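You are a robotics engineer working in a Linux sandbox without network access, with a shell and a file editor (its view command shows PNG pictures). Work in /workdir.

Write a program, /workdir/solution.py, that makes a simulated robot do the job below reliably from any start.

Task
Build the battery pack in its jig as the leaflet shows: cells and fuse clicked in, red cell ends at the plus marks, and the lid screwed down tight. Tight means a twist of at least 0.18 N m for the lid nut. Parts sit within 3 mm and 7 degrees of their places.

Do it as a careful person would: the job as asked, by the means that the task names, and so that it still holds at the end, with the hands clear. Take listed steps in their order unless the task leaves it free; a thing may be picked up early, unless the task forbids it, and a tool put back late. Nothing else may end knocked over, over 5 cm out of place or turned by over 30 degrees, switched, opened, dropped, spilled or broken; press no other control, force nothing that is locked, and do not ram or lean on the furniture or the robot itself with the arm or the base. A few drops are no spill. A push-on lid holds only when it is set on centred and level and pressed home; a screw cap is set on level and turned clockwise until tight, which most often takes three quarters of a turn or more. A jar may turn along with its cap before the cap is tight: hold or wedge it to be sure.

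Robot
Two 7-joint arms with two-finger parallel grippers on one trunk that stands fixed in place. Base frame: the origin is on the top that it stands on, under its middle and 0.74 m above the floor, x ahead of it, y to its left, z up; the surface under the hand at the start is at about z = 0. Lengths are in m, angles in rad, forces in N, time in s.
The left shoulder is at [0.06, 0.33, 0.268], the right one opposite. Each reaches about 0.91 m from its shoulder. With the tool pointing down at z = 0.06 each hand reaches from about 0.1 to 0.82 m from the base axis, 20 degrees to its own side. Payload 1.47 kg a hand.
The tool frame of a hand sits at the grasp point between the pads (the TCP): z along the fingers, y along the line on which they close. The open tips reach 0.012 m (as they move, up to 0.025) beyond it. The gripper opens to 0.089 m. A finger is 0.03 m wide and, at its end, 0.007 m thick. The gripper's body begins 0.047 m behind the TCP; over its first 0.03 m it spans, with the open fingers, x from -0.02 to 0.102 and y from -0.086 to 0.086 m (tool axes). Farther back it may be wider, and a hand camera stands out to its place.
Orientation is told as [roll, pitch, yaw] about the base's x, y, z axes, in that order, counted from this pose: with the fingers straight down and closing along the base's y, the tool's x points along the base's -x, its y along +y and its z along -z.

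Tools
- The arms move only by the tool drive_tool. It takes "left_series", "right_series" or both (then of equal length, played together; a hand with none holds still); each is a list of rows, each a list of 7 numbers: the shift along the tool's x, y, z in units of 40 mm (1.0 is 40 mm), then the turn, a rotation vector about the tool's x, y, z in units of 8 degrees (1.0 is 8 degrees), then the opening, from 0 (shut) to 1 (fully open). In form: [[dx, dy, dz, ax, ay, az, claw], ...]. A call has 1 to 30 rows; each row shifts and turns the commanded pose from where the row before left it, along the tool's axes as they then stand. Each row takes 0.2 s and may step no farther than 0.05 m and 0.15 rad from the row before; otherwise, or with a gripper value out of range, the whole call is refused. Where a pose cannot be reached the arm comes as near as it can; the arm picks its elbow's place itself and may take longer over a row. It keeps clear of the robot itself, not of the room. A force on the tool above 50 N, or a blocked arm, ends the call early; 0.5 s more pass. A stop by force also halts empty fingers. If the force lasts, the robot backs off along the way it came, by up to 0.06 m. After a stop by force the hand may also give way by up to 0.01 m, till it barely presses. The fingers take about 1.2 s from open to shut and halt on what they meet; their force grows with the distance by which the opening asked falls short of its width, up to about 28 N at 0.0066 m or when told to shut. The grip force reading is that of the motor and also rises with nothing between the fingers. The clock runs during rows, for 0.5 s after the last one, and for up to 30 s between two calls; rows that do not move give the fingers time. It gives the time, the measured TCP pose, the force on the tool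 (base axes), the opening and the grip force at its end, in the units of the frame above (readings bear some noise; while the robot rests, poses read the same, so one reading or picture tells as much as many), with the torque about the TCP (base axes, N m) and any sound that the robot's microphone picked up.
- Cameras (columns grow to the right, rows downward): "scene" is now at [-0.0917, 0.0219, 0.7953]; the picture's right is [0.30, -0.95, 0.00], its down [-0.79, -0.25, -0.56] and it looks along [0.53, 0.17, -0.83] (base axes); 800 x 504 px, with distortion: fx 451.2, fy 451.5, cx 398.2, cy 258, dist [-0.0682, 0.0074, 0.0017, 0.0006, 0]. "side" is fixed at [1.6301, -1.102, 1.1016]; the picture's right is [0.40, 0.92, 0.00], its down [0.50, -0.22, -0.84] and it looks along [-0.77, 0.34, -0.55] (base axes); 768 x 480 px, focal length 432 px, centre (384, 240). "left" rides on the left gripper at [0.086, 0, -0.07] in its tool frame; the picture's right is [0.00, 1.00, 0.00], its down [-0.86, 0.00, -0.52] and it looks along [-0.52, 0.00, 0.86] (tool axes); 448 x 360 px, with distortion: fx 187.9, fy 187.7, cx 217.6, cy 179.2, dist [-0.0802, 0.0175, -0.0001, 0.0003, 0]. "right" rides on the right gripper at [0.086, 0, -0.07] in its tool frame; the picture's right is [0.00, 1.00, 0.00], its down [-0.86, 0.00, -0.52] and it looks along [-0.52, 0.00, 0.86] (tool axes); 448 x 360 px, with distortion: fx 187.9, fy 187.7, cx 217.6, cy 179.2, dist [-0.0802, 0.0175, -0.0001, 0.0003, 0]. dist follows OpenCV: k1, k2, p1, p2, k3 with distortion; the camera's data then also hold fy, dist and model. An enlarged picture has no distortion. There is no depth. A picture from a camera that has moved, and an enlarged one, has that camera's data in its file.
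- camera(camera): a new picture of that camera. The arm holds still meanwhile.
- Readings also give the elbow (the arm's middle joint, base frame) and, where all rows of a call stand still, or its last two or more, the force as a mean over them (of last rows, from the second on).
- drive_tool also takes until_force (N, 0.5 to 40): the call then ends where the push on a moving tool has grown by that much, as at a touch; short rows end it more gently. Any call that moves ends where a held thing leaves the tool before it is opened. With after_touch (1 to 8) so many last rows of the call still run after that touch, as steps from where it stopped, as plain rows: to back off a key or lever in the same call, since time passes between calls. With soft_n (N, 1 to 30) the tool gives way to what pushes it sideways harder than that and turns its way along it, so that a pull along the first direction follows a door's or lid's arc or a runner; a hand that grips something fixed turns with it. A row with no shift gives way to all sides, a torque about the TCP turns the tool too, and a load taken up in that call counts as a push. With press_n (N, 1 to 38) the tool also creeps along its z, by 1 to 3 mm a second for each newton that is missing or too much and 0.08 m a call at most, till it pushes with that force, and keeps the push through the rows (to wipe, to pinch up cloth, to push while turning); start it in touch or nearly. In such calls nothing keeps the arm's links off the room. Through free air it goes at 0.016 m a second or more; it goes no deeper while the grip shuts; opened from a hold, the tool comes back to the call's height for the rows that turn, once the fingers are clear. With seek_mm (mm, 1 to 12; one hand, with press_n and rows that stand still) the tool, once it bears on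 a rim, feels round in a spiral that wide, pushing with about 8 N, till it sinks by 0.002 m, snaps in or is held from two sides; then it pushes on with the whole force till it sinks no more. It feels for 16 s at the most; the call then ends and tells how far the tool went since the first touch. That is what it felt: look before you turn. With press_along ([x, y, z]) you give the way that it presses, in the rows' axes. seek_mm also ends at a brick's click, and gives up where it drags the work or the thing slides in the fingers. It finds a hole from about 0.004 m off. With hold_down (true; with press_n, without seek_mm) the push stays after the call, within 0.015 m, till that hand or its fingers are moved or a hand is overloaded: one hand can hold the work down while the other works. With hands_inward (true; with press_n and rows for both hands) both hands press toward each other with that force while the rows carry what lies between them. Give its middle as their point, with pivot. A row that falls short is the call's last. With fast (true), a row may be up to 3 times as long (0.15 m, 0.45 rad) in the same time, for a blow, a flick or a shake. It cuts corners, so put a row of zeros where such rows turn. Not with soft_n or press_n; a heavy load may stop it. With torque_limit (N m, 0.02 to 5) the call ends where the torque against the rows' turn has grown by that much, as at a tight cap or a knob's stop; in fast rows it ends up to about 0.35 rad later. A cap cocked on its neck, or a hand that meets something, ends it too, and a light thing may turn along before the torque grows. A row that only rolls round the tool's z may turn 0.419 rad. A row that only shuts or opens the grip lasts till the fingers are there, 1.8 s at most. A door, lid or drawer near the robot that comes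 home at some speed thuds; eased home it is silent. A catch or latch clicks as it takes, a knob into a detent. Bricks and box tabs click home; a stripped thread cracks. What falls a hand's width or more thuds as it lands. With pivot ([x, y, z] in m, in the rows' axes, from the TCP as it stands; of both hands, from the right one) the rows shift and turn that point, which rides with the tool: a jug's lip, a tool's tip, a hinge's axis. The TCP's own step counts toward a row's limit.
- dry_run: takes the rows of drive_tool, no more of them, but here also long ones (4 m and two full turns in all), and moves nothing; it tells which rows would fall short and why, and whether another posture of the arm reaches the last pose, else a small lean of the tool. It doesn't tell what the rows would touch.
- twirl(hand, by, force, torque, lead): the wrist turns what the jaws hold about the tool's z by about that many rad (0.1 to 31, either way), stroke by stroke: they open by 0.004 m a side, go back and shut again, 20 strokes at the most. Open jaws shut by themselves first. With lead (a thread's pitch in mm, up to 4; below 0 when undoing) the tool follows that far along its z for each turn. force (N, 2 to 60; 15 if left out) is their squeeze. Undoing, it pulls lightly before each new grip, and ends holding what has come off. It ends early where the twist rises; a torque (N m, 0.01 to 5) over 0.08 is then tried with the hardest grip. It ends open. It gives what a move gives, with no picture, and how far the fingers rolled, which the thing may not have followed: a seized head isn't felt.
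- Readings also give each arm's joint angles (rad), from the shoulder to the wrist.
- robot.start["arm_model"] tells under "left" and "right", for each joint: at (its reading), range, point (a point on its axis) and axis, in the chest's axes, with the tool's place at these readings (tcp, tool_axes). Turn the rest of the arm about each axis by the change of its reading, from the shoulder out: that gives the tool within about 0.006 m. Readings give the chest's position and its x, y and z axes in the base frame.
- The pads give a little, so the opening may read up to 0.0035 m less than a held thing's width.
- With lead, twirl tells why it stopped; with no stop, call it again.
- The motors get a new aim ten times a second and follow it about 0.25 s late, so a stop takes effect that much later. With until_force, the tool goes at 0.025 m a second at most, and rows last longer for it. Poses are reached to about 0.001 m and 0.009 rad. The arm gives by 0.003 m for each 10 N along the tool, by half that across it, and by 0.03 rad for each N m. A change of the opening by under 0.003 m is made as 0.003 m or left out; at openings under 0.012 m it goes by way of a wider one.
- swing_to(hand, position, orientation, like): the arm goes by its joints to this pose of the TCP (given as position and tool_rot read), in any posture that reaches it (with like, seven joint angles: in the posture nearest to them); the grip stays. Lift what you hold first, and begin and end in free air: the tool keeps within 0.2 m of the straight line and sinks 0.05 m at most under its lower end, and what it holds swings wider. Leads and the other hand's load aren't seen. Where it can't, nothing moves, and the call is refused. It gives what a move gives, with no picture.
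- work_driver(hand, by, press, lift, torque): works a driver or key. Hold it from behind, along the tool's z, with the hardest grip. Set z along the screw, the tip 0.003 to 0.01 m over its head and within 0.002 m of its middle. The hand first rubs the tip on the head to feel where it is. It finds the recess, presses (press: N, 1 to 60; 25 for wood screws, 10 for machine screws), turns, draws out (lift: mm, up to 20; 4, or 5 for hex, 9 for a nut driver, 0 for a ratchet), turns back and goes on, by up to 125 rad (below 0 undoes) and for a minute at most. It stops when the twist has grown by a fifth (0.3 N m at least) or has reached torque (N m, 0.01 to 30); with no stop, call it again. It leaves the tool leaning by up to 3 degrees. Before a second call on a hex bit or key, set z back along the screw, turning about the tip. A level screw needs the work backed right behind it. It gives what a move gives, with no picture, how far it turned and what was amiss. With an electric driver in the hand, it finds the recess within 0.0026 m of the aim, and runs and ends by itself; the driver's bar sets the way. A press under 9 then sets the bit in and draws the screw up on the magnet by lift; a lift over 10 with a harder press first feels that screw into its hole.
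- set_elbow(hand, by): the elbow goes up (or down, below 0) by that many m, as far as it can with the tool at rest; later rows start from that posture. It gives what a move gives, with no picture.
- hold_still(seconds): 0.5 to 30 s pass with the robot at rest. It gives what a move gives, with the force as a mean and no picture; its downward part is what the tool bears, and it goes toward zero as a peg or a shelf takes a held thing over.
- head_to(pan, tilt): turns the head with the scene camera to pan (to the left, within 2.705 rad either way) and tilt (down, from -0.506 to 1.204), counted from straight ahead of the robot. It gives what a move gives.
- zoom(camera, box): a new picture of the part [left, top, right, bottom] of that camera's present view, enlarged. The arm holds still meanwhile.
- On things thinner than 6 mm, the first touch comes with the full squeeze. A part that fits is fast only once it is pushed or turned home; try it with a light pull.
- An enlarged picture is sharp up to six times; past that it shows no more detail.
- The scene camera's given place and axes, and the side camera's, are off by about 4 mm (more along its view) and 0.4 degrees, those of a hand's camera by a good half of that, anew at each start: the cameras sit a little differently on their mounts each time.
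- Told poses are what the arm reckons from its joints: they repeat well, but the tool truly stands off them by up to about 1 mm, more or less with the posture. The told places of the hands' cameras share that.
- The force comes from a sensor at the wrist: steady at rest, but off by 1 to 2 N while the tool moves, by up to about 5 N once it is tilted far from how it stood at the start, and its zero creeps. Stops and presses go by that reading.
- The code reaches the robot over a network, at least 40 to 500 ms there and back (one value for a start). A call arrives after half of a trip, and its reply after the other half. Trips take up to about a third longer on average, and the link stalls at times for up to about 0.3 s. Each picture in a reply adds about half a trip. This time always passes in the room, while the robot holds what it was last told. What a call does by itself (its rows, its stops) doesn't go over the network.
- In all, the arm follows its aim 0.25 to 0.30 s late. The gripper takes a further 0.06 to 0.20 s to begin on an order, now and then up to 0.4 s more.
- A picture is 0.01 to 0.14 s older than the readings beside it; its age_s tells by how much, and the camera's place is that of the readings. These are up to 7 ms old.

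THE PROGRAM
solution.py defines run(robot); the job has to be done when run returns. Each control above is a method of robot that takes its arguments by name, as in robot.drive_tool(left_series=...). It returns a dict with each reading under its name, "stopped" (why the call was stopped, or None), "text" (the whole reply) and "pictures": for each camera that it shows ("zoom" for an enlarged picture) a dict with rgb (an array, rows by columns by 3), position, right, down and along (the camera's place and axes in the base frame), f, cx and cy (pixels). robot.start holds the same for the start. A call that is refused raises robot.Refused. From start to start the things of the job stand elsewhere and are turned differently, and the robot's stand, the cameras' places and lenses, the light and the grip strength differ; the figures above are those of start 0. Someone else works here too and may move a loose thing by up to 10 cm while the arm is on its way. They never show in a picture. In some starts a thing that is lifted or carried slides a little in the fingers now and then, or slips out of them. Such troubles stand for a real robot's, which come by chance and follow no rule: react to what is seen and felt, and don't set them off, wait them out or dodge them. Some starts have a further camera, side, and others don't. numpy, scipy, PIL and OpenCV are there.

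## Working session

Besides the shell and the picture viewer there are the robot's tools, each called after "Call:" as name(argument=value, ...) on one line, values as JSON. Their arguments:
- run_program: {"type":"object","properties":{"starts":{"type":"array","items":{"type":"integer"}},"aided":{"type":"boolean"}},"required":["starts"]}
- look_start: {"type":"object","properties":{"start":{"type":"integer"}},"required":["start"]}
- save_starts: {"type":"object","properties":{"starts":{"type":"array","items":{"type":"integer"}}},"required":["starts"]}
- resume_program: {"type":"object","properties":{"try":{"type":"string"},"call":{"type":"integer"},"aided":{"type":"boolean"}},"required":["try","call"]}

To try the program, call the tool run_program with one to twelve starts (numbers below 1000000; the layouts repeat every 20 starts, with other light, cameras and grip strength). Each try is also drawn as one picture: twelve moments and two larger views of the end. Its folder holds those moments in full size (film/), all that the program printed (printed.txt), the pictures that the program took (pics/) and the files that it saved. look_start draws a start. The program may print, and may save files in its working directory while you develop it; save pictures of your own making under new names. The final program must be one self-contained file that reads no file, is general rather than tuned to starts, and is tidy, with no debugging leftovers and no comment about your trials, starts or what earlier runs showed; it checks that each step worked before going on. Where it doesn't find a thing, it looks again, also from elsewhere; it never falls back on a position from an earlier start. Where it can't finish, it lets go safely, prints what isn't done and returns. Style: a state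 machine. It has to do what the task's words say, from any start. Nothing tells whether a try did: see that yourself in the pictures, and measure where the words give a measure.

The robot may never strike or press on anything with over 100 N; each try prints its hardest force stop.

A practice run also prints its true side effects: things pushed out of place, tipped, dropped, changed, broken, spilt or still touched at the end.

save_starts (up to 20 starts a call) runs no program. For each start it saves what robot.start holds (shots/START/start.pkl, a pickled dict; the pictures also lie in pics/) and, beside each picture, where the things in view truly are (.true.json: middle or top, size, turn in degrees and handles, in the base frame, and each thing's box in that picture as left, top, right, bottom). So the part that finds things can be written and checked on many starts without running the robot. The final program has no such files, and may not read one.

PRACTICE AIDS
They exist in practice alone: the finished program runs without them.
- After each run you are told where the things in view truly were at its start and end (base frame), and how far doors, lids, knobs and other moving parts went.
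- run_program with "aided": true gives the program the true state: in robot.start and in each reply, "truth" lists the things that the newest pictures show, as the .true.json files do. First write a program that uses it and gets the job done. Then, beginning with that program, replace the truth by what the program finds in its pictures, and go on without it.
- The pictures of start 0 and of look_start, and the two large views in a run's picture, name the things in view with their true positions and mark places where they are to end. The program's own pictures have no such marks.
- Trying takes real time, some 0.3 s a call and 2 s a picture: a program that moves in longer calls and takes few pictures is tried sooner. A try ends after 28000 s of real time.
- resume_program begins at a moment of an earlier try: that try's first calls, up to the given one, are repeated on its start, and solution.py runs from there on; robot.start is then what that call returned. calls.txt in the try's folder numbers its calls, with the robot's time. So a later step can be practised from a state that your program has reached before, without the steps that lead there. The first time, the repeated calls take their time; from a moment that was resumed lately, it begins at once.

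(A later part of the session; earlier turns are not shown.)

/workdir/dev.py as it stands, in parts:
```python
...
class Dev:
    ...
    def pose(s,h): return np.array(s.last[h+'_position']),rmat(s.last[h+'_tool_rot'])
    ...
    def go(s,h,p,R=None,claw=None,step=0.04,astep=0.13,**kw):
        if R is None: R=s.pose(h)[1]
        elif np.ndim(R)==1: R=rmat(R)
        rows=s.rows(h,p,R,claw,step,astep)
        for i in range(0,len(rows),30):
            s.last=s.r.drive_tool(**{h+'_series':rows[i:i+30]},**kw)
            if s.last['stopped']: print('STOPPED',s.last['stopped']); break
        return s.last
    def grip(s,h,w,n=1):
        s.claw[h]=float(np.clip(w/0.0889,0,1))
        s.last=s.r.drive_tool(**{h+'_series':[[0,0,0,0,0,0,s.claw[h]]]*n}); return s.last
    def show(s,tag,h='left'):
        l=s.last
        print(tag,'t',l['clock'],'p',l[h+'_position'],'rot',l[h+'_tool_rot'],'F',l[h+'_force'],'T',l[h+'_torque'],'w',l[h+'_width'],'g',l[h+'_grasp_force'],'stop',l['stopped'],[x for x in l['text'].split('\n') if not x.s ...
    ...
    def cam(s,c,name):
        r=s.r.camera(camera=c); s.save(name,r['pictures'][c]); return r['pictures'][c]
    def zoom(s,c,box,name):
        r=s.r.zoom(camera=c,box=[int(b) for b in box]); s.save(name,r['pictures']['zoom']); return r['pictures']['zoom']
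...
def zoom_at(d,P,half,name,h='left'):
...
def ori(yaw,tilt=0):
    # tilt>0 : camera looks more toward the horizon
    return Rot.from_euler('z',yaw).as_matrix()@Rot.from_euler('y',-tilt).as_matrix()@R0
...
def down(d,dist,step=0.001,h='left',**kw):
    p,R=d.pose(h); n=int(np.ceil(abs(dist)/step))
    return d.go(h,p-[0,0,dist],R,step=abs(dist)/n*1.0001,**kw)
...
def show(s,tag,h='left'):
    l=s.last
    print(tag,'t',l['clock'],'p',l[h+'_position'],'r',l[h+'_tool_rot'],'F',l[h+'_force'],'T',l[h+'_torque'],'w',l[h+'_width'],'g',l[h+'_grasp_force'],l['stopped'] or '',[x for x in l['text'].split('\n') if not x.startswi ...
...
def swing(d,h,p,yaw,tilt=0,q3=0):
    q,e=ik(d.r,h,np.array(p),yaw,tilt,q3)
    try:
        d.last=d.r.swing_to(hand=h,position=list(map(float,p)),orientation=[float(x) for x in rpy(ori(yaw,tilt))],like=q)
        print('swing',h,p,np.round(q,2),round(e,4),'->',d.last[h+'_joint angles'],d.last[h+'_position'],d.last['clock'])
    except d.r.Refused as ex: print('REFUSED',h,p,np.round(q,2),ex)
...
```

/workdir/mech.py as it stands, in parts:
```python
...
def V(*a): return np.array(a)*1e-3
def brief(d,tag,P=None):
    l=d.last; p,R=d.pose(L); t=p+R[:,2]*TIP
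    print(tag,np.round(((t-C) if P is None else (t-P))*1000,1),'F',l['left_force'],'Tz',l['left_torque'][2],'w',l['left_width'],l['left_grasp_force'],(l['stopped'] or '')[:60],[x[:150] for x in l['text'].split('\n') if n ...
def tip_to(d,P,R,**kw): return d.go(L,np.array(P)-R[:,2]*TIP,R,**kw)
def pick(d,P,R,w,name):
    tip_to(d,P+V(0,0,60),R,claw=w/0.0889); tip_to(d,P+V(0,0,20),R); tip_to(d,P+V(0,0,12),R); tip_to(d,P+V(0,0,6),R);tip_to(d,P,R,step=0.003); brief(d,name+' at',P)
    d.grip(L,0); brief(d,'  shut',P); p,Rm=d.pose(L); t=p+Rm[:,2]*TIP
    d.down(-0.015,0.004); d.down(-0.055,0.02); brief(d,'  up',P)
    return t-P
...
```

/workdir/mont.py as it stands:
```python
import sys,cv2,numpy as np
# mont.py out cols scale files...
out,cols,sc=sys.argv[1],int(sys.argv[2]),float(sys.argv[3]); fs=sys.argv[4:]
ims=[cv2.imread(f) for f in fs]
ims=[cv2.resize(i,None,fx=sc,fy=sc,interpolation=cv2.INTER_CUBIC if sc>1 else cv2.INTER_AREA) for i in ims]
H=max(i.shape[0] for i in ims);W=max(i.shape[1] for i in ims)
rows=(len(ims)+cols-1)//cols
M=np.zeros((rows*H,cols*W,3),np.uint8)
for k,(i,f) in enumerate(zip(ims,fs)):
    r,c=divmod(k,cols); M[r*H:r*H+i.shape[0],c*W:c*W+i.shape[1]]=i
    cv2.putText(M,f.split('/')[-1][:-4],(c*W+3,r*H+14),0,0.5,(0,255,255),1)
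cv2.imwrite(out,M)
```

Call:
run_program(starts=[0])

```text
start 0: the program ran to its end; ended at 453 s after 295 calls; force stops 0; side effects: none; picture: runs/010_start0/film.png
truly, at the start (base frame, m): protection board middle [0.232, 0.105, 0.023], turned 180.0 degrees; output module middle [0.213, 0.185, 0.019], turned -180.0 degrees; battery case lid middle [0.487, 0.3, 0.031], turned -180.0 degrees; pack cell middle [0.747, 0.334, 0.017], turned -90.0 degrees; pack cell middle [0.747, 0.297, 0.017], turned 90.0 degrees; pack cell middle [0.747, 0.26, 0.017], turned 90.0 degrees; pack cell middle [0.747, 0.223, 0.017], turned -90.0 degrees; pack cell middle [0.747, 0.186, 0.017], turned 90.0 degrees; pack cell middle [0.747, 0.149, 0.017], turned -90.0 degrees; pack cell middle [0.747, 0.112, 0.017], turned -90.0 degrees; pack cell middle [0.747, 0.075, 0.017], turned 90.0 degrees; pack fuse middle [0.167, 0.105, 0.02], turned -180.0 degrees; lid nut middle [0.242, 0.33, 0.016], turned -180.0 degrees; lid nut middle [0.18, 0.33, 0.016], turned -180.0 degrees; lid nut middle [0.242, 0.265, 0.016], turned -180.0 degrees; lid nut middle [0.18, 0.265, 0.016], turned -180.0 degrees
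truly, at the end (base frame, m): protection board middle [0.35, 0.15, 0.024], turned 180.0 degrees; output module middle [0.304, 0.15, 0.023], turned -180.0 degrees; battery case lid middle [0.481, 0.149, 0.061], turned -180.0 degrees; pack cell middle [0.385, 0.15, 0.023], turned 180.0 degrees; pack cell middle [0.418, 0.15, 0.023], turned 180.0 degrees; pack cell middle [0.451, 0.15, 0.024], turned -180.0 degrees; pack cell middle [0.485, 0.15, 0.031], turned -178.0 degrees; pack cell middle [0.517, 0.15, 0.023], turned 180.0 degrees; pack cell middle [0.55, 0.15, 0.023], turned -180.0 degrees; pack cell middle [0.584, 0.15, 0.031], turned 178.0 degrees; pack cell middle [0.616, 0.15, 0.023], turned 180.0 degrees; pack fuse middle [0.319, 0.171, 0.027], turned -179.0 degrees; lid nut middle [0.243, 0.33, 0.016], turned -180.0 degrees; lid nut middle [0.181, 0.33, 0.016], turned -180.0 degrees; lid nut middle [0.243, 0.265, 0.016], turned -180.0 degrees; lid nut middle [0.181, 0.265, 0.016], turned -180.0 degrees
0.1, 3.2] Tz -0.01 w 0.022 28.3  
  dn [ 0.6 -0.5 -0.8] F [-1.7, 0.3, 7.0] Tz 0.01 w 0.022 28.0  
  dn [ 0.8 -0.5 -0.8] F [-2.7, 0.8, 13.0] Tz -0.06 w 0.022 27.9  
  open [ 0.6 -0.5 -0.5] F [-0.2, -0.6, 0.6] Tz -0.04 w 0.026 0.1  
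fuse at [-0.3  0.3  0.8] F [0.2, -0.7, 0.3] Tz -0.03 w 0.0141 0.0  
  shut [-0.3  0.3  0.9] F [0.3, -0.7, 0.4] Tz -0.03 w 0.0048 26.6  
  up [-0.9  1.1 70.3] F [0.3, -0.6, 0.1] Tz -0.03 w 0.0048 25.8  
fuse over [ 0.7 -0.3 10.9] F [-0.2, -0.5, 0.1] Tz -0.03 w 0.0048 26.6  
  dn [ 1.  -0.3 10.2] F [-1.0, -0.2, 3.7] Tz -0.02 w 0.0048 26.3  
  dn [ 1.1 -0.4 10.2] F [-3.2, 0.7, 8.8] Tz -0.03 w 0.0048 26.1  
  dn [ 2.7 -1.6 10.1] F [-3.2, 0.2, 12.5] Tz -0.02 w 0.0048 26.5  
  dn [ 2.8 -1.6 10.1] F [-4.6, -0.1, 17.5] Tz -0.02 w 0.0048 26.4  
  dn [ 3.2 -1.9 10.1] F [-6.2, 0.6, 22.5] Tz -0.02 w 0.0048 25.8  
  dn [ 3.4 -2.8  9.8] F [-8.2, -0.2, 27.6] Tz -0.02 w 0.0053 26.5  
  open [ 3.5 -3.   9.7] F [0.3, -0.6, 0.5] Tz -0.02 w 0.0099 0.0  
mod at [-0.  -0.   0.5] F [-0.1, -0.6, 0.5] Tz -0.01 w 0.026 0.2  
  shut [-0.  -0.   0.6] F [0.0, -0.5, 0.4] Tz -0.02 w 0.018 27.6  
  up [-0.   0.1 70.4] F [0.2, -0.7, -0.1] Tz -0.03 w 0.018 27.9  
mod over [-0.8  0.4 10.7] F [-0.1, -0.4, 0.0] Tz -0.03 w 0.018 27.4  
  dn [-0.2  0.   9. ] F [0.2, -0.4, 0.2] Tz -0.03 w 0.018 27.6  
  dn [-0.1  0.1  6.8] F [0.3, -0.7, 0.6] Tz -0.03 w 0.018 27.2  
  dn [ 0.3 -0.3  4.7] F [0.2, -0.7, 0.0] Tz -0.03 w 0.018 28.1  
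  dn [0.1 0.  3.6] F [0.2, -0.5, 0.6] Tz -0.03 w 0.018 27.5  
  dn [ 0.2 -0.1  3.1] F [0.4, -0.6, 4.3] Tz -0.04 w 0.018 28.0  
  dn [ 0.3 -0.1  2.9] F [-3.9, 0.8, 11.3] Tz 0.08 w 0.018 27.8  
  dn [ 0.4 -0.1  2.8] F [-6.5, 1.6, 16.9] Tz 0.16 w 0.018 28.1  
  open [ 0.3 -0.1  3. ] F [0.4, -0.6, 0.4] Tz -0.04 w 0.0209 0.0  
lid at [-0.2 -0.5 -0.3] F [0.1, -0.9, 0.4] Tz -0.03 w 0.0299 0.1  
  shut [-0.2 -0.4 -0.1] F [-0.5, -0.8, 0.4] Tz -0.04 w 0.0141 28.1  
  up [-0.8 -0.1 69.5] F [0.0, -0.5, -1.3] Tz -0.04 w 0.0141 28.1  
lid over [ 0.9 -0.5 14.3] F [0.0, -0.6, -1.5] Tz -0.03 w 0.0141 28.0  
  dn [ 0.5 -0.3 12.5] F [0.0, -0.6, -0.9] Tz -0.04 w 0.0141 28.2  
  dn [ 0.7 -0.6 12.1] F [-0.1, 0.6, 2.3] Tz -0.01 w 0.0141 28.6  
  dn [ 1.1 -0.6 12. ] F [-1.1, 1.4, 6.5] Tz -0.04 w 0.0141 28.0  
  dn [ 2.5 -0.6 11.9] F [-0.3, 0.9, 8.7] Tz -0.02 w 0.0141 28.0  
  dn [ 3.7 -0.6 11.3] F [0.2, 2.5, 12.0] Tz -0.03 w 0.0141 28.1  
  dn [ 4.7 -0.9 11.3] F [0.7, 2.3, 12.9] Tz 0.0 w 0.0141 28.0  
  open [ 3.  -1.  11.1] F [0.0, -0.4, 0.4] Tz -0.03 w 0.0297 0.0
```

```bash
cd /workdir; R=$(ls -d runs/* | tail -1); cut -c1-150 $R/printed.txt | grep -v '^  up'; cd $R/out;  python3 /workdir/mont.py /workdir/tmp/b.png 3 0.9 board*.png fuse*.png mod*.png lid*.png
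```

```text
swing right [0.4, -0.3, 0.38] [ 0.09 -0.44  0.    2.03  0.    1.55  0.09] 0.0 -> [0.073, -0.445, 0.009, 2.033, 0.009, 1.553, 0.082] [0.4, -0.3, 0.3797
swing left [0.6, 0.2, 0.15] [0.24 0.36 0.   1.8  0.   0.98 0.24] 0.0 -> [0.229, 0.36, 0.012, 1.805, -0.009, 0.979, 0.243] [0.5995, 0.1996, 0.1494] 7.3
cell0 at [ 0.1 -0.5  0. ] F [0.2, -0.1, 0.0] Tz 0.0 w 0.0249 0.2  
  shut [ 0.2  0.  -0.4] F [0.2, 1.7, 0.1] Tz 0.07 w 0.0185 27.8  
cell0 over [-0.4 -0.5 20.3] F [0.7, 0.0, -0.5] Tz 0.02 w 0.0185 27.5  
  dn [0.1 0.3 0.4] F [-2.2, -0.7, 6.3] Tz 0.02 w 0.0185 27.9  ['heard: snap']
  open [-0.2  1.3 -1. ] F [0.3, -0.3, 0.2] Tz 0.02 w 0.022 0.1  
cell1 at [ 0.3 -0.4 -0.4] F [0.2, -0.4, -0.3] Tz 0.0 w 0.0249 0.1  
  shut [-0.1  0.2 -0.5] F [0.2, 0.3, 0.4] Tz -0.01 w 0.0185 28.2  
cell1 over [ 0.2 -1.  20.6] F [-0.4, -0.6, -0.5] Tz 0.0 w 0.0185 28.5  
  dn [ 1.5 -0.8  3.5] F [-13.7, 3.1, 27.7] Tz 0.18 w 0.0185 28.2  
  open [ 1.  -0.8  3.5] F [-1.1, -0.4, 0.3] Tz 0.01 w 0.0216 0.0  
cell2 at [-1.2  0.3 -0.1] F [0.5, -0.3, 0.1] Tz -0.01 w 0.0249 0.1  
  shut [-0.7  0.2 -0.2] F [0.2, -0.3, 0.0] Tz 0.01 w 0.0185 27.5  
cell2 over [ 1.5  1.2 20.7] F [-0.1, -0.4, -0.5] Tz -0.02 w 0.0185 28.1  
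  dn [ 1.   0.4 -0. ] F [-3.4, -1.9, 7.9] Tz -0.01 w 0.0185 28.0  ['heard: snap']
  open [ 0.1  2.  -1.8] F [-1.2, -0.3, -0.5] Tz 0.0 w 0.0216 0.0  
cell3 at [ 0.  -0.8 -0.2] F [0.4, -0.4, 0.1] Tz 0.0 w 0.0249 0.0  
  shut [0.2 0.3 0.5] F [0.8, 2.1, 0.3] Tz -0.06 w 0.0185 27.9  
cell3 over [ 0.  -0.3 20.3] F [0.4, -0.5, -0.3] Tz 0.0 w 0.0185 27.8  
  dn [1.1 0.1 0.7] F [-0.8, 0.5, 8.7] Tz 0.0 w 0.0185 27.7  ['heard: snap']
  open [-0.2  0.4 -1.1] F [0.3, -0.3, 0.0] Tz 0.01 w 0.022 0.0  
cell4 at [-0.7  0.1  0.5] F [-0.1, -0.3, -0.1] Tz 0.01 w 0.0249 0.0  
  shut [-0.8  0.3  0.2] F [-0.1, 0.8, 0.2] Tz 0.0 w 0.0185 27.6  
cell4 over [-0.8  0.3 20.3] F [-0.2, -0.7, 0.0] Tz -0.02 w 0.0185 27.8  
  dn [ 1.2 -0.   4.6] F [-11.5, 3.9, 29.2] Tz -0.09 w 0.018 27.6  
  open [ 0.8 -0.1  4.5] F [0.1, -0.7, 0.3] Tz -0.03 w 0.0209 0.1  
cell5 at [-0.6  0.3 -0.3] F [0.2, -0.7, -0.1] Tz 0.01 w 0.0249 0.0  
  shut [-0.1  0.9 -0.1] F [0.0, -0.3, 0.1] Tz -0.02 w 0.0185 28.1  
cell5 over [ 0.3 -0.5 20.8] F [0.8, -0.3, 0.2] Tz 0.01 w 0.0185 28.2  
  dn [ 1.  -0.7 -2.4] F [-11.2, 3.2, 31.7] Tz -0.13 w 0.0187 27.7  ['heard: snap']
  open [-0.1 -0.3 -2.4] F [-2.0, -0.4, 1.5] Tz 0.0 w 0.0216 0.2  
cell6 at [ 0.2  0.5 -0.3] F [0.1, -0.2, 0.4] Tz -0.02 w 0.0253 0.0  
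  shut [ 0.2  0.6 -0.2] F [0.0, 0.0, 0.4] Tz -0.03 w 0.0185 28.1  
cell6 over [-0.2 -0.4 19.6] F [0.5, -0.1, 0.1] Tz -0.02 w 0.0185 27.8  
  dn [ 0.7 -0.3  0. ] F [-1.3, 2.9, 9.7] Tz -0.02 w 0.0185 27.4  ['heard: snap']
  open [ 0.3 -0.6 -0. ] F [-1.4, -0.8, 0.6] Tz -0.03 w 0.0216 0.2  
cell7 at [0.3 0.6 0.2] F [0.2, -0.2, 0.2] Tz -0.01 w 0.0249 0.1  
  shut [0.3 0.6 0.4] F [0.2, -0.5, 0.5] Tz -0.01 w 0.0185 28.5  
cell7 over [-0.4 -0.4 19.8] F [0.2, -0.6, -0.2] Tz -0.03 w 0.0185 27.9  
  dn [0.7 0.  0.7] F [-2.9, -1.0, 12.3] Tz -0.01 w 0.0185 28.0  ['heard: snap']
  open [0.  0.1 0.1] F [-1.6, -0.1, 0.5] Tz -0.01 w 0.0216 0.0  
board at [-0.1  0.5  0.1] F [0.5, 0.0, 2.8] Tz -0.05 w 0.0299 0.3  
  shut [-0.3 -0.2 -0.2] F [-0.1, -0.5, 0.0] Tz -0.03 w 0.022 28.2  
board over [-0.2 -0.1  9.9] F [0.2, -0.8, 0.4] Tz -0.04 w 0.022 27.7  
  dn [-0.4  0.2  8. ] F [-0.2, -0.7, 0.2] Tz -0.03 w 0.022 27.8  
  dn [0.2 0.1 5.7] F [0.2, -0.8, 0.4] Tz -0.03 w 0.022 27.7  
  dn [ 0.2 -0.   4.4] F [0.5, -0.4, 0.3] Tz -0.01 w 0.022 27.8  
  dn [ 0.2 -0.6  2.2] F [2.9, -0.3, 0.6] Tz 0.0 w 0.022 28.2  
  dn [ 0.3 -0.1  0. ] F [1.2, -0.9, 0.2] Tz 0.0 w 0.022 27.9  
  dn [ 0.2 -0.4 -0.7] F [-0.4, -0.1, 3.2] Tz -0.01 w 0.022 28.3  
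  dn [ 0.6 -0.5 -0.8] F [-1.7, 0.3, 7.0] Tz 0.01 w 0.022 28.0  
  dn [ 0.8 -0.5 -0.8] F [-2.7, 0.8, 13.0] Tz -0.06 w 0.022 27.9  
  open [ 0.6 -0.5 -0.5] F [-0.2, -0.6, 0.6] Tz -0.04 w 0.026 0.1  
fuse at [-0.3  0.3  0.8] F [0.2, -0.7, 0.3] Tz -0.03 w 0.0141 0.0  
  shut [-0.3  0.3  0.9] F [0.3, -0.7, 0.4] Tz -0.03 w 0.0048 26.6  
fuse over [ 0.7 -0.3 10.9] F [-0.2, -0.5, 0.1] Tz -0.03 w 0.0048 26.6  
  dn [ 1.  -0.3 10.2] F [-1.0, -0.2, 3.7] Tz -0.02 w 0.0048 26.3  
  dn [ 1.1 -0.4 10.2] F [-3.2, 0.7, 8.8] Tz -0.03 w 0.0048 26.1  
  dn [ 2.7 -1.6 10.1] F [-3.2, 0.2, 12.5] Tz -0.02 w 0.0048 26.5  
  dn [ 2.8 -1.6 10.1] F [-4.6, -0.1, 17.5] Tz -0.02 w 0.0048 26.4  
  dn [ 3.2 -1.9 10.1] F [-6.2, 0.6, 22.5] Tz -0.02 w 0.0048 25.8  
  dn [ 3.4 -2.8  9.8] F [-8.2, -0.2, 27.6] Tz -0.02 w 0.0053 26.5  
  open [ 3.5 -3.   9.7] F [0.3, -0.6, 0.5] Tz -0.02 w 0.0099 0.0  
mod at [-0.  -0.   0.5] F [-0.1, -0.6, 0.5] Tz -0.01 w 0.026 0.2  
  shut [-0.  -0.   0.6] F [0.0, -0.5, 0.4] Tz -0.02 w 0.018 27.6  
mod over [-0.8  0.4 10.7] F [-0.1, -0.4, 0.0] Tz -0.03 w 0.018 27.4  
  dn [-0.2  0.   9. ] F [0.2, -0.4, 0.2] Tz -0.03 w 0.018 27.6  
  dn [-0.1  0.1  6.8] F [0.3, -0.7, 0.6] Tz -0.03 w 0.018 27.2  
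  dn [ 0.3 -0.3  4.7] F [0.2, -0.7, 0.0] Tz -0.03 w 0.018 28.1  
  dn [0.1 0.  3.6] F [0.2, -0.5, 0.6] Tz -0.03 w 0.018 27.5  
  dn [ 0.2 -0.1  3.1] F [0.4, -0.6, 4.3] Tz -0.04 w 0.018 28.0  
  dn [ 0.3 -0.1  2.9] F [-3.9, 0.8, 11.3] Tz 0.08 w 0.018 27.8  
  dn [ 0.4 -0.1  2.8] F [-6.5, 1.6, 16.9] Tz 0.16 w 0.018 28.1  
  open [ 0.3 -0.1  3. ] F [0.4, -0.6, 0.4] Tz -0.04 w 0.0209 0.0  
lid at [-0.2 -0.5 -0.3] F [0.1, -0.9, 0.4] Tz -0.03 w 0.0299 0.1  
  shut [-0.2 -0.4 -0.1] F [-0.5, -0.8, 0.4] Tz -0.04 w 0.0141 28.1  
lid over [ 0.9 -0.5 14.3] F [0.0, -0.6, -1.5] Tz -0.03 w 0.0141 28.0  
  dn [ 0.5 -0.3 12.5] F [0.0, -0.6, -0.9] Tz -0.04 w 0.0141 28.2  
  dn [ 0.7 -0.6 12.1] F [-0.1, 0.6, 2.3] Tz -0.01 w 0.0141 28.6  
  dn [ 1.1 -0.6 12. ] F [-1.1, 1.4, 6.5] Tz -0.04 w 0.0141 28.0  
  dn [ 2.5 -0.6 11.9] F [-0.3, 0.9, 8.7] Tz -0.02 w 0.0141 28.0  
  dn [ 3.7 -0.6 11.3] F [0.2, 2.5, 12.0] Tz -0.03 w 0.0141 28.1  
  dn [ 4.7 -0.9 11.3] F [0.7, 2.3, 12.9] Tz 0.0 w 0.0141 28.0  
  open [ 3.  -1.  11.1] F [0.0, -0.4, 0.4] Tz -0.03 w 0.0297 0.0  
```

View /workdir/tmp/b.png

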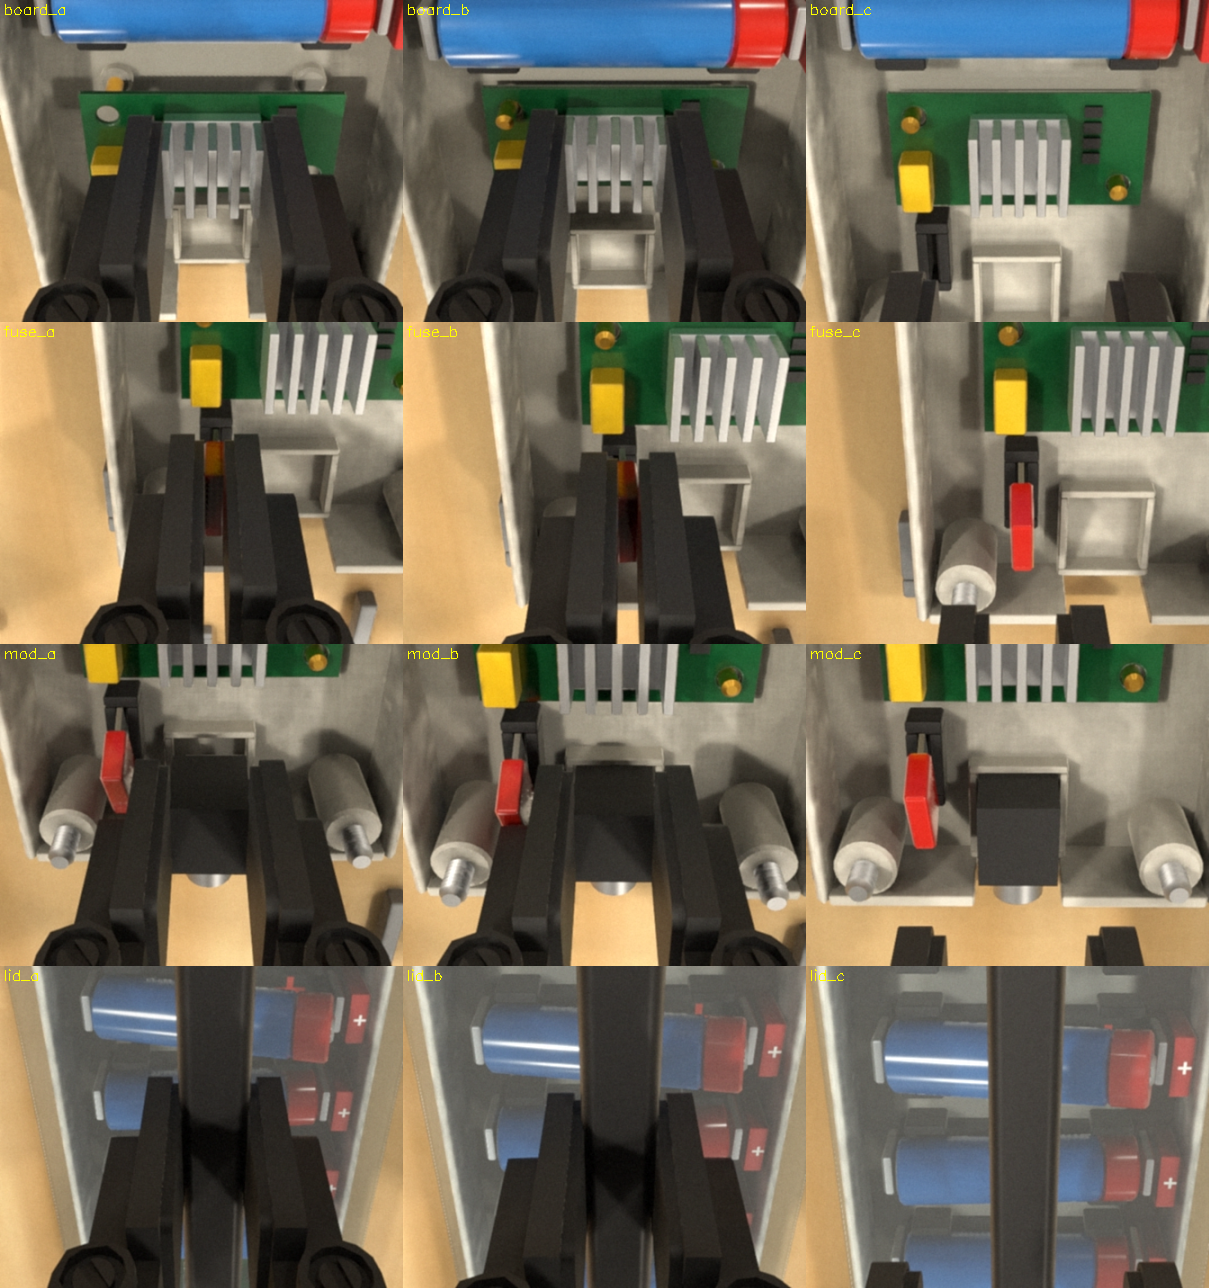

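```bash
cd /workdir; cat > solution.py <<'EOF'
import sys
sys.path.insert(0,'/workdir')
from mech import *
def run(robot):
    t0=time.time()
    d=Dev(robot)
    d.swing('right',[0.40,-0.30,0.42],pi)
    d.swing(L,[0.3,0.15,0.15],-pi)
    R=ori(-pi)
    pick(d,V(167.3+4.5,105.3,29.7-5.2),R,0.014,'fuse')
    d.zoom(L,[180,190,255,250],'h0')
    d.go(L,[0.45,0.12,0.40],R)
    d.swing('right',[0.45,-0.10,0.45],pi/2,1.0)
    d.cam('right','r0')
    d.zoom_at([0.45,0.12,0.39],0.04,'r1','right')
    d.go(L,[0.45,0.12,0.40],ori(-pi/2))
    d.zoom_at([0.45,0.12,0.39],0.04,'r2','right'); d.show('l')
    d.go(L,[0.35,0.2,0.20],R)
    P=C+V(-157+4.5,22,23.5-5.2)
    tip_to(d,P+V(0,0,60),R)
    for z in (25,20,16,14,12,11,10,9,8,7,6,5,4,3,2,1,0,-1,-2,-3,-4,-5,-6,-7,-8):
        if d.last['left_force'][2]<2 and z>0: tip_to(d,P+V(0,0,z),R)
        else: d.down(0.001)
        brief(d,'z%d'%z,P)
        if z in(12,9): d.zoom('scene',[340,250,480,340],'s%d'%z); d.zoom(L,[180,190,255,250],'h%d'%z)
        if d.last['left_force'][2]>14: break
    d.zoom(L,[180,190,255,250],'hend')
    print(time.time()-t0)
EOF
```

```text
(no output)
```

Call:
run_program(starts=[0])

```text
start 0: the program ran to its end; ended at 52 s after 40 calls; force stops 0; side effects: bp fuse is still touched; picture: runs/011_start0/film.png
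truly, at the start (base frame, m): protection board middle [0.232, 0.105, 0.023], turned 180.0 degrees; output module middle [0.213, 0.185, 0.019], turned -180.0 degrees; battery case lid middle [0.487, 0.3, 0.031], turned -180.0 degrees; pack cell middle [0.747, 0.334, 0.017], turned -90.0 degrees; pack cell middle [0.747, 0.297, 0.017], turned 90.0 degrees; pack cell middle [0.747, 0.26, 0.017], turned 90.0 degrees; pack cell middle [0.747, 0.223, 0.017], turned -90.0 degrees; pack cell middle [0.747, 0.186, 0.017], turned 90.0 degrees; pack cell middle [0.747, 0.149, 0.017], turned -90.0 degrees; pack cell middle [0.747, 0.112, 0.017], turned -90.0 degrees; pack cell middle [0.747, 0.075, 0.017], turned 90.0 degrees; pack fuse middle [0.167, 0.105, 0.02], turned -180.0 degrees; lid nut middle [0.242, 0.33, 0.016], turned -180.0 degrees; lid nut middle [0.18, 0.33, 0.016], turned -180.0 degrees; lid nut middle [0.242, 0.265, 0.016], turned -180.0 degrees; lid nut middle [0.18, 0.265, 0.016], turned -180.0 degrees
truly, at the end (base frame, m): protection board middle [0.232, 0.105, 0.023], turned 180.0 degrees; output module middle [0.214, 0.185, 0.019], turned 180.0 degrees; battery case lid middle [0.487, 0.3, 0.031], turned 180.0 degrees; pack cell middle [0.747, 0.335, 0.017], turned -90.0 degrees; pack cell middle [0.747, 0.298, 0.017], turned 90.0 degrees; pack cell middle [0.747, 0.261, 0.017], turned 90.0 degrees; pack cell middle [0.747, 0.224, 0.017], turned -90.0 degrees; pack cell middle [0.747, 0.187, 0.017], turned 90.0 degrees; pack cell middle [0.747, 0.15, 0.017], turned -90.0 degrees; pack cell middle [0.747, 0.113, 0.017], turned -90.0 degrees; pack cell middle [0.747, 0.076, 0.017], turned 90.0 degrees; pack fuse middle [0.321, 0.172, 0.028],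 turned 180.0 degrees; lid nut middle [0.242, 0.33, 0.016], turned 180.0 degrees; lid nut middle [0.18, 0.33, 0.016], turned 180.0 degrees; lid nut middle [0.242, 0.265, 0.016], turned 180.0 degrees; lid nut middle [0.18, 0.265, 0.016], turned 180.0 degrees
swing right [0.4, -0.3, 0.42] [ 0.09 -0.41  0.    1.89  0.    1.66  0.09] 0.0 -> [0.068, -0.41, 0.012, 1.888, 0.009, 1.662, 0.08] [0.4003, -0.3002, 0.4201] 3.8
swing left [0.3, 0.15, 0.15] [ 0.64 -0.49  0.    2.74  0.    0.89  0.64] 0.0 -> [0.62, -0.49, 0.023, 2.738, 0.014, 0.892, 0.63] [0.3, 0.1501, 0.15] 6.9
fuse at [-0.4  0.1  0. ] F [0.4, -0.2, 0.2] Tz 0.01 w 0.0141 0.1  
  shut [-0.3 -0.2 -0.2] F [0.4, -0.3, 0.3] Tz 0.0 w 0.0048 26.5  
  up [-0.5  0.2 69.6] F [-0.3, -0.4, -0.3] Tz -0.01 w 0.0048 26.3  
swing right [0.45, -0.1, 0.45] [ 0.08 -0.3   0.    2.02  1.01  1.42  1.49] 0.0 -> [0.052, -0.29, 0.023, 2.011, 1.019, 1.433, 1.482] [0.4503, -0.1003, 0.4499] 23.2
l t 27.6 p [0.4501, 0.1196, 0.3996] r [-0.002, 0.0, -1.573] F [-0.2, -0.6, -0.1] T [0.1, -0.02, 0.0] w 0.0048 g 26.6  
z25 [ 0.8  0.  24.8] F [0.1, -0.5, -0.3] Tz -0.01 w 0.0048 26.8  
z20 [-0.5  0.2 20.2] F [0.0, -0.3, 0.0] Tz 0.0 w 0.0048 26.3  
z16 [ 0.6  0.6 15.8] F [0.2, -0.5, 0.1] Tz 0.0 w 0.0048 26.5  
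z14 [-0.4 -0.8 13.7] F [0.0, -0.5, 0.0] Tz 0.0 w 0.0048 26.1  
z12 [ 0.8  0.7 13. ] F [0.2, -0.2, -0.1] Tz 0.0 w 0.0048 27.1  
z11 [-0.9  0.  10.5] F [0.0, -0.5, 0.1] Tz -0.01 w 0.0048 26.5  
z10 [ 0.5 -0.5 10.5] F [-0.2, -0.3, -0.3] Tz 0.0 w 0.0048 26.3  
z9 [ 0.4 -0.5  9.2] F [0.3, -2.6, 2.0] Tz 0.01 w 0.0048 26.5  
z8 [ 0.4 -0.3  9.2] F [0.7, -2.7, 2.0] Tz 0.01 w 0.0048 26.8  
z7 [ 0.5 -0.3  8.3] F [-0.8, -3.2, 4.6] Tz 0.02 w 0.0048 26.5  
z6 [ 0.5 -0.4  7.8] F [-1.0, -0.5, 7.4] Tz 0.01 w 0.0048 26.6  
z5 [ 0.3 -0.3  7.8] F [-1.1, -2.1, 8.1] Tz 0.01 w 0.0048 26.3  
z4 [ 0.4 -0.3  7.6] F [-1.8, -1.5, 10.1] Tz 0.01 w 0.0048 26.1  
z3 [ 0.3 -0.2  6.9] F [-2.8, -0.9, 12.7] Tz 0.0 w 0.0048 26.2  
z2 [ 0.4 -0.2  6.9] F [-3.0, -0.7, 13.6] Tz 0.01 w 0.0048 26.8  
z1 [ 0.6 -0.3  6.4] F [-3.3, -1.0, 14.1] Tz 0.0 w 0.0048 26.2  
105.44660830497742
```

```bash
cd /workdir; R=$(ls -d runs/* | tail -1); head -12 $R/printed.txt | cut -c1-150; cd $R/out;  python3 /workdir/mont.py /workdir/tmp/b.png 3 1.1 r1.png r2.png h0.png h12.png h9.png hend.png
```

```text
swing right [0.4, -0.3, 0.42] [ 0.09 -0.41  0.    1.89  0.    1.66  0.09] 0.0 -> [0.068, -0.41, 0.012, 1.888, 0.009, 1.662, 0.08] [0.4003, -0.3002, 0.
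swing left [0.3, 0.15, 0.15] [ 0.64 -0.49  0.    2.74  0.    0.89  0.64] 0.0 -> [0.62, -0.49, 0.023, 2.738, 0.014, 0.892, 0.63] [0.3, 0.1501, 0.15] 6.
fuse at [-0.4  0.1  0. ] F [0.4, -0.2, 0.2] Tz 0.01 w 0.0141 0.1  
  shut [-0.3 -0.2 -0.2] F [0.4, -0.3, 0.3] Tz 0.0 w 0.0048 26.5  
  up [-0.5  0.2 69.6] F [-0.3, -0.4, -0.3] Tz -0.01 w 0.0048 26.3  
swing right [0.45, -0.1, 0.45] [ 0.08 -0.3   0.    2.02  1.01  1.42  1.49] 0.0 -> [0.052, -0.29, 0.023, 2.011, 1.019, 1.433, 1.482] [0.4503, -0.1003, 
l t 27.6 p [0.4501, 0.1196, 0.3996] r [-0.002, 0.0, -1.573] F [-0.2, -0.6, -0.1] T [0.1, -0.02, 0.0] w 0.0048 g 26.6  
z25 [ 0.8  0.  24.8] F [0.1, -0.5, -0.3] Tz -0.01 w 0.0048 26.8  
z20 [-0.5  0.2 20.2] F [0.0, -0.3, 0.0] Tz 0.0 w 0.0048 26.3  
z16 [ 0.6  0.6 15.8] F [0.2, -0.5, 0.1] Tz 0.0 w 0.0048 26.5  
z14 [-0.4 -0.8 13.7] F [0.0, -0.5, 0.0] Tz 0.0 w 0.0048 26.1  
z12 [ 0.8  0.7 13. ] F [0.2, -0.2, -0.1] Tz 0.0 w 0.0048 27.1  
```

View /workdir/tmp/b.png

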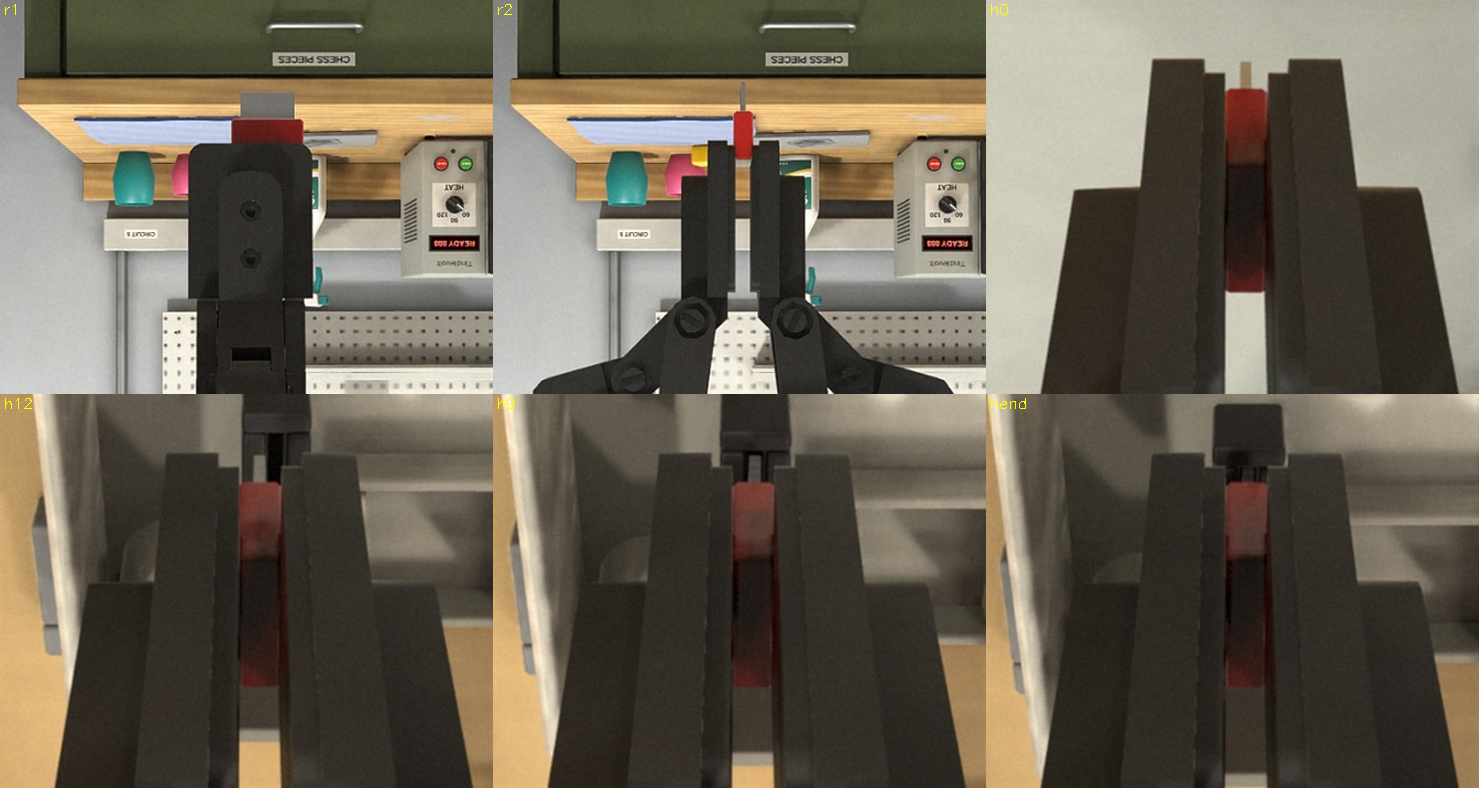

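```bash
cd /workdir; tail -3 runs/011_start0/calls.txt; cat > solution.py <<'EOF'
import sys
sys.path.insert(0,'/workdir')
from mech import *
def run(robot):
    t0=time.time()
    d=Dev(robot); d.claw[L]=0
    P=C+V(-157+4.5,22,23.5-5.2)
    for z in range(14):
        d.down(0.001)
        brief(d,'z%d'%z,P)
        if d.last['left_force'][2]>33 or 'heard' in d.last['text']: break
    d.down(-0.002); brief(d,'rel',P)
    d.grip(L,0.009); d.down(-0.03,0.005)
    d.zoom_at(P,0.03,'a')
    def step(v):
        R=d.pose(L)[1]
        d.last=robot.drive_tool(left_series=[[*map(float,R.T@V(*v)/0.04),0,0,0,d.claw[L]]]); return d.pose(L)[0]
    p0=d.pose(L)[0]; c=np.zeros(3)
    for v in [(0,.2,0)]*6+[(0,-.2,0)]*6+[(.2,0,0)]*6+[(-.2,0,0)]*6+[(0,0,-2)]*4+[(0,.2,-1)]*4+[(0.2,-.2,-1)]*4:
        c+=v; p=step(v); print(np.round(c,1),np.round((p-p0)*1000-c,1),d.last['left_tool_rot'])
    print(time.time()-t0)
EOF
```

```text
38 50.0 s drive_tool
39 51.0 s drive_tool
40 51.3 s zoom
```

Call:
resume_program(try="011_start0", call=40)

```text
start 0: the program crashed; ended at 61 s after 7 calls; force stops 0; side effects: none; picture: runs/012_start0/film.png
truly, at the start (base frame, m): protection board middle [0.232, 0.105, 0.023], turned 180.0 degrees; output module middle [0.213, 0.185, 0.019], turned -180.0 degrees; battery case lid middle [0.487, 0.3, 0.031], turned -180.0 degrees; pack cell middle [0.747, 0.334, 0.017], turned -90.0 degrees; pack cell middle [0.747, 0.297, 0.017], turned 90.0 degrees; pack cell middle [0.747, 0.26, 0.017], turned 90.0 degrees; pack cell middle [0.747, 0.223, 0.017], turned -90.0 degrees; pack cell middle [0.747, 0.186, 0.017], turned 90.0 degrees; pack cell middle [0.747, 0.149, 0.017], turned -90.0 degrees; pack cell middle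 [0.747, 0.112, 0.017], turned -90.0 degrees; pack cell middle [0.747, 0.075, 0.017], turned 90.0 degrees; pack fuse middle [0.167, 0.105, 0.02], turned -180.0 degrees; lid nut middle [0.242, 0.33, 0.016], turned -180.0 degrees; lid nut middle [0.18, 0.33, 0.016], turned -180.0 degrees; lid nut middle [0.242, 0.265, 0.016], turned -180.0 degrees; lid nut middle [0.18, 0.265, 0.016], turned -180.0 degrees
truly, at the end (base frame, m): protection board middle [0.232, 0.105, 0.023], turned 180.0 degrees; output module middle [0.214, 0.185, 0.019], turned 180.0 degrees; battery case lid middle [0.487, 0.3, 0.031], turned 180.0 degrees; pack cell middle [0.747, 0.335, 0.017], turned -90.0 degrees; pack cell middle [0.747, 0.298, 0.017], turned 90.0 degrees; pack cell middle [0.747, 0.261, 0.017], turned 90.0 degrees; pack cell middle [0.747, 0.224, 0.017], turned -90.0 degrees; pack cell middle [0.747, 0.187, 0.017], turned 90.0 degrees; pack cell middle [0.747, 0.15, 0.017], turned -90.0 degrees; pack cell middle [0.747, 0.113, 0.017], turned -90.0 degrees; pack cell middle [0.747, 0.076, 0.017], turned 90.0 degrees; pack fuse middle [0.321, 0.172, 0.024], turned -180.0 degrees; lid nut middle [0.242, 0.33, 0.016], turned 180.0 degrees; lid nut middle [0.18, 0.33, 0.016], turned 180.0 degrees; lid nut middle [0.242, 0.265, 0.016], turned 180.0 degrees; lid nut middle [0.18, 0.265, 0.016], turned 180.0 degrees
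z0 [ 0.5 -0.3  5.3] F [-3.4, 0.8, 18.7] Tz -0.01 w 0.0048 26.4  
z1 [ 0.4 -0.4  5.3] F [-3.4, 1.0, 18.4] Tz 0.0 w 0.0048 27.0  
z2 [ 0.5 -0.8  5.2] F [-4.3, 1.2, 21.0] Tz 0.0 w 0.0048 25.6  
z3 [ 1.  -1.1  2.9] F [-2.2, -0.2, 15.3] Tz -0.01 w 0.0048 26.5  ['heard: snap']
rel [ 0.8 -1.1  1.7] F [1.0, -3.1, 6.4] Tz 0.01 w 0.0048 26.8  
Traceback (most recent call last):
  File "solution.py", line 14, in run
    d.zoom_at(P,0.03,'a')
    ~~~~~~~~~^^^^^^^^^^^^
  File "/workdir/dev.py", line 51, in zoom_at
    p,R=d.pose(h); c0=d.r.start['pictures'][h]
                      ~~~~~~~~~~~~~~~~~~~~~^^^
KeyError: 'left'
```

```bash
cd /workdir; R=$(ls -d runs/* | tail -1); head -18 $R/printed.txt | cut -c1-150
```

```text
z0 [ 0.5 -0.3  5.3] F [-3.4, 0.8, 18.7] Tz -0.01 w 0.0048 26.4  
z1 [ 0.4 -0.4  5.3] F [-3.4, 1.0, 18.4] Tz 0.0 w 0.0048 27.0  
z2 [ 0.5 -0.8  5.2] F [-4.3, 1.2, 21.0] Tz 0.0 w 0.0048 25.6  
z3 [ 1.  -1.1  2.9] F [-2.2, -0.2, 15.3] Tz -0.01 w 0.0048 26.5  ['heard: snap']
rel [ 0.8 -1.1  1.7] F [1.0, -3.1, 6.4] Tz 0.01 w 0.0048 26.8  
Traceback (most recent call last):
  File "solution.py", line 14, in run
    d.zoom_at(P,0.03,'a')
    ~~~~~~~~~^^^^^^^^^^^^
  File "/workdir/dev.py", line 51, in zoom_at
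    p,R=d.pose(h); c0=d.r.start['pictures'][h]
                      ~~~~~~~~~~~~~~~~~~~~~^^^
KeyError: 'left'
```

```bash
cd /workdir; cat > solution.py <<'EOF'
import sys
sys.path.insert(0,'/workdir')
from mech import *
def run(robot):
    t0=time.time()
    d=Dev(robot)
    d.swing('right',[0.40,-0.30,0.42],pi)
    d.swing(L,[0.33,0.17,0.12],-pi)
    def step(v):
        R=d.pose(L)[1]
        d.last=robot.drive_tool(left_series=[[*map(float,R.T@V(*v)/0.04),0,0,0,d.claw[L]]]); return d.pose(L)[0]
    for p0 in ([0.33,0.17,0.12],[0.6,0.15,0.12]):
      if p0[0]>0.5: d.swing(L,p0,-pi)
      c=np.zeros(3)
      for seq in [[(0,0,0)]*2,[(0,.2,0)]*6,[(0,-.2,0)]*6,[(.2,0,0)]*6,[(-.2,0,0)]*6,[(0,0,-2)]*5,[(0,.3,-1)]*3,[(0.3,-.3,-1)]*3]:
        o=[]
        for v in seq:
            c+=v; p=step(v); o.append(','.join('%.1f'%x for x in (p-p0)*1000-c))
        print(seq[0],' '.join(o))
    print(t0%10000,time.time()%10000,d.last['clock'])
EOF
```

```text
(no output)
```

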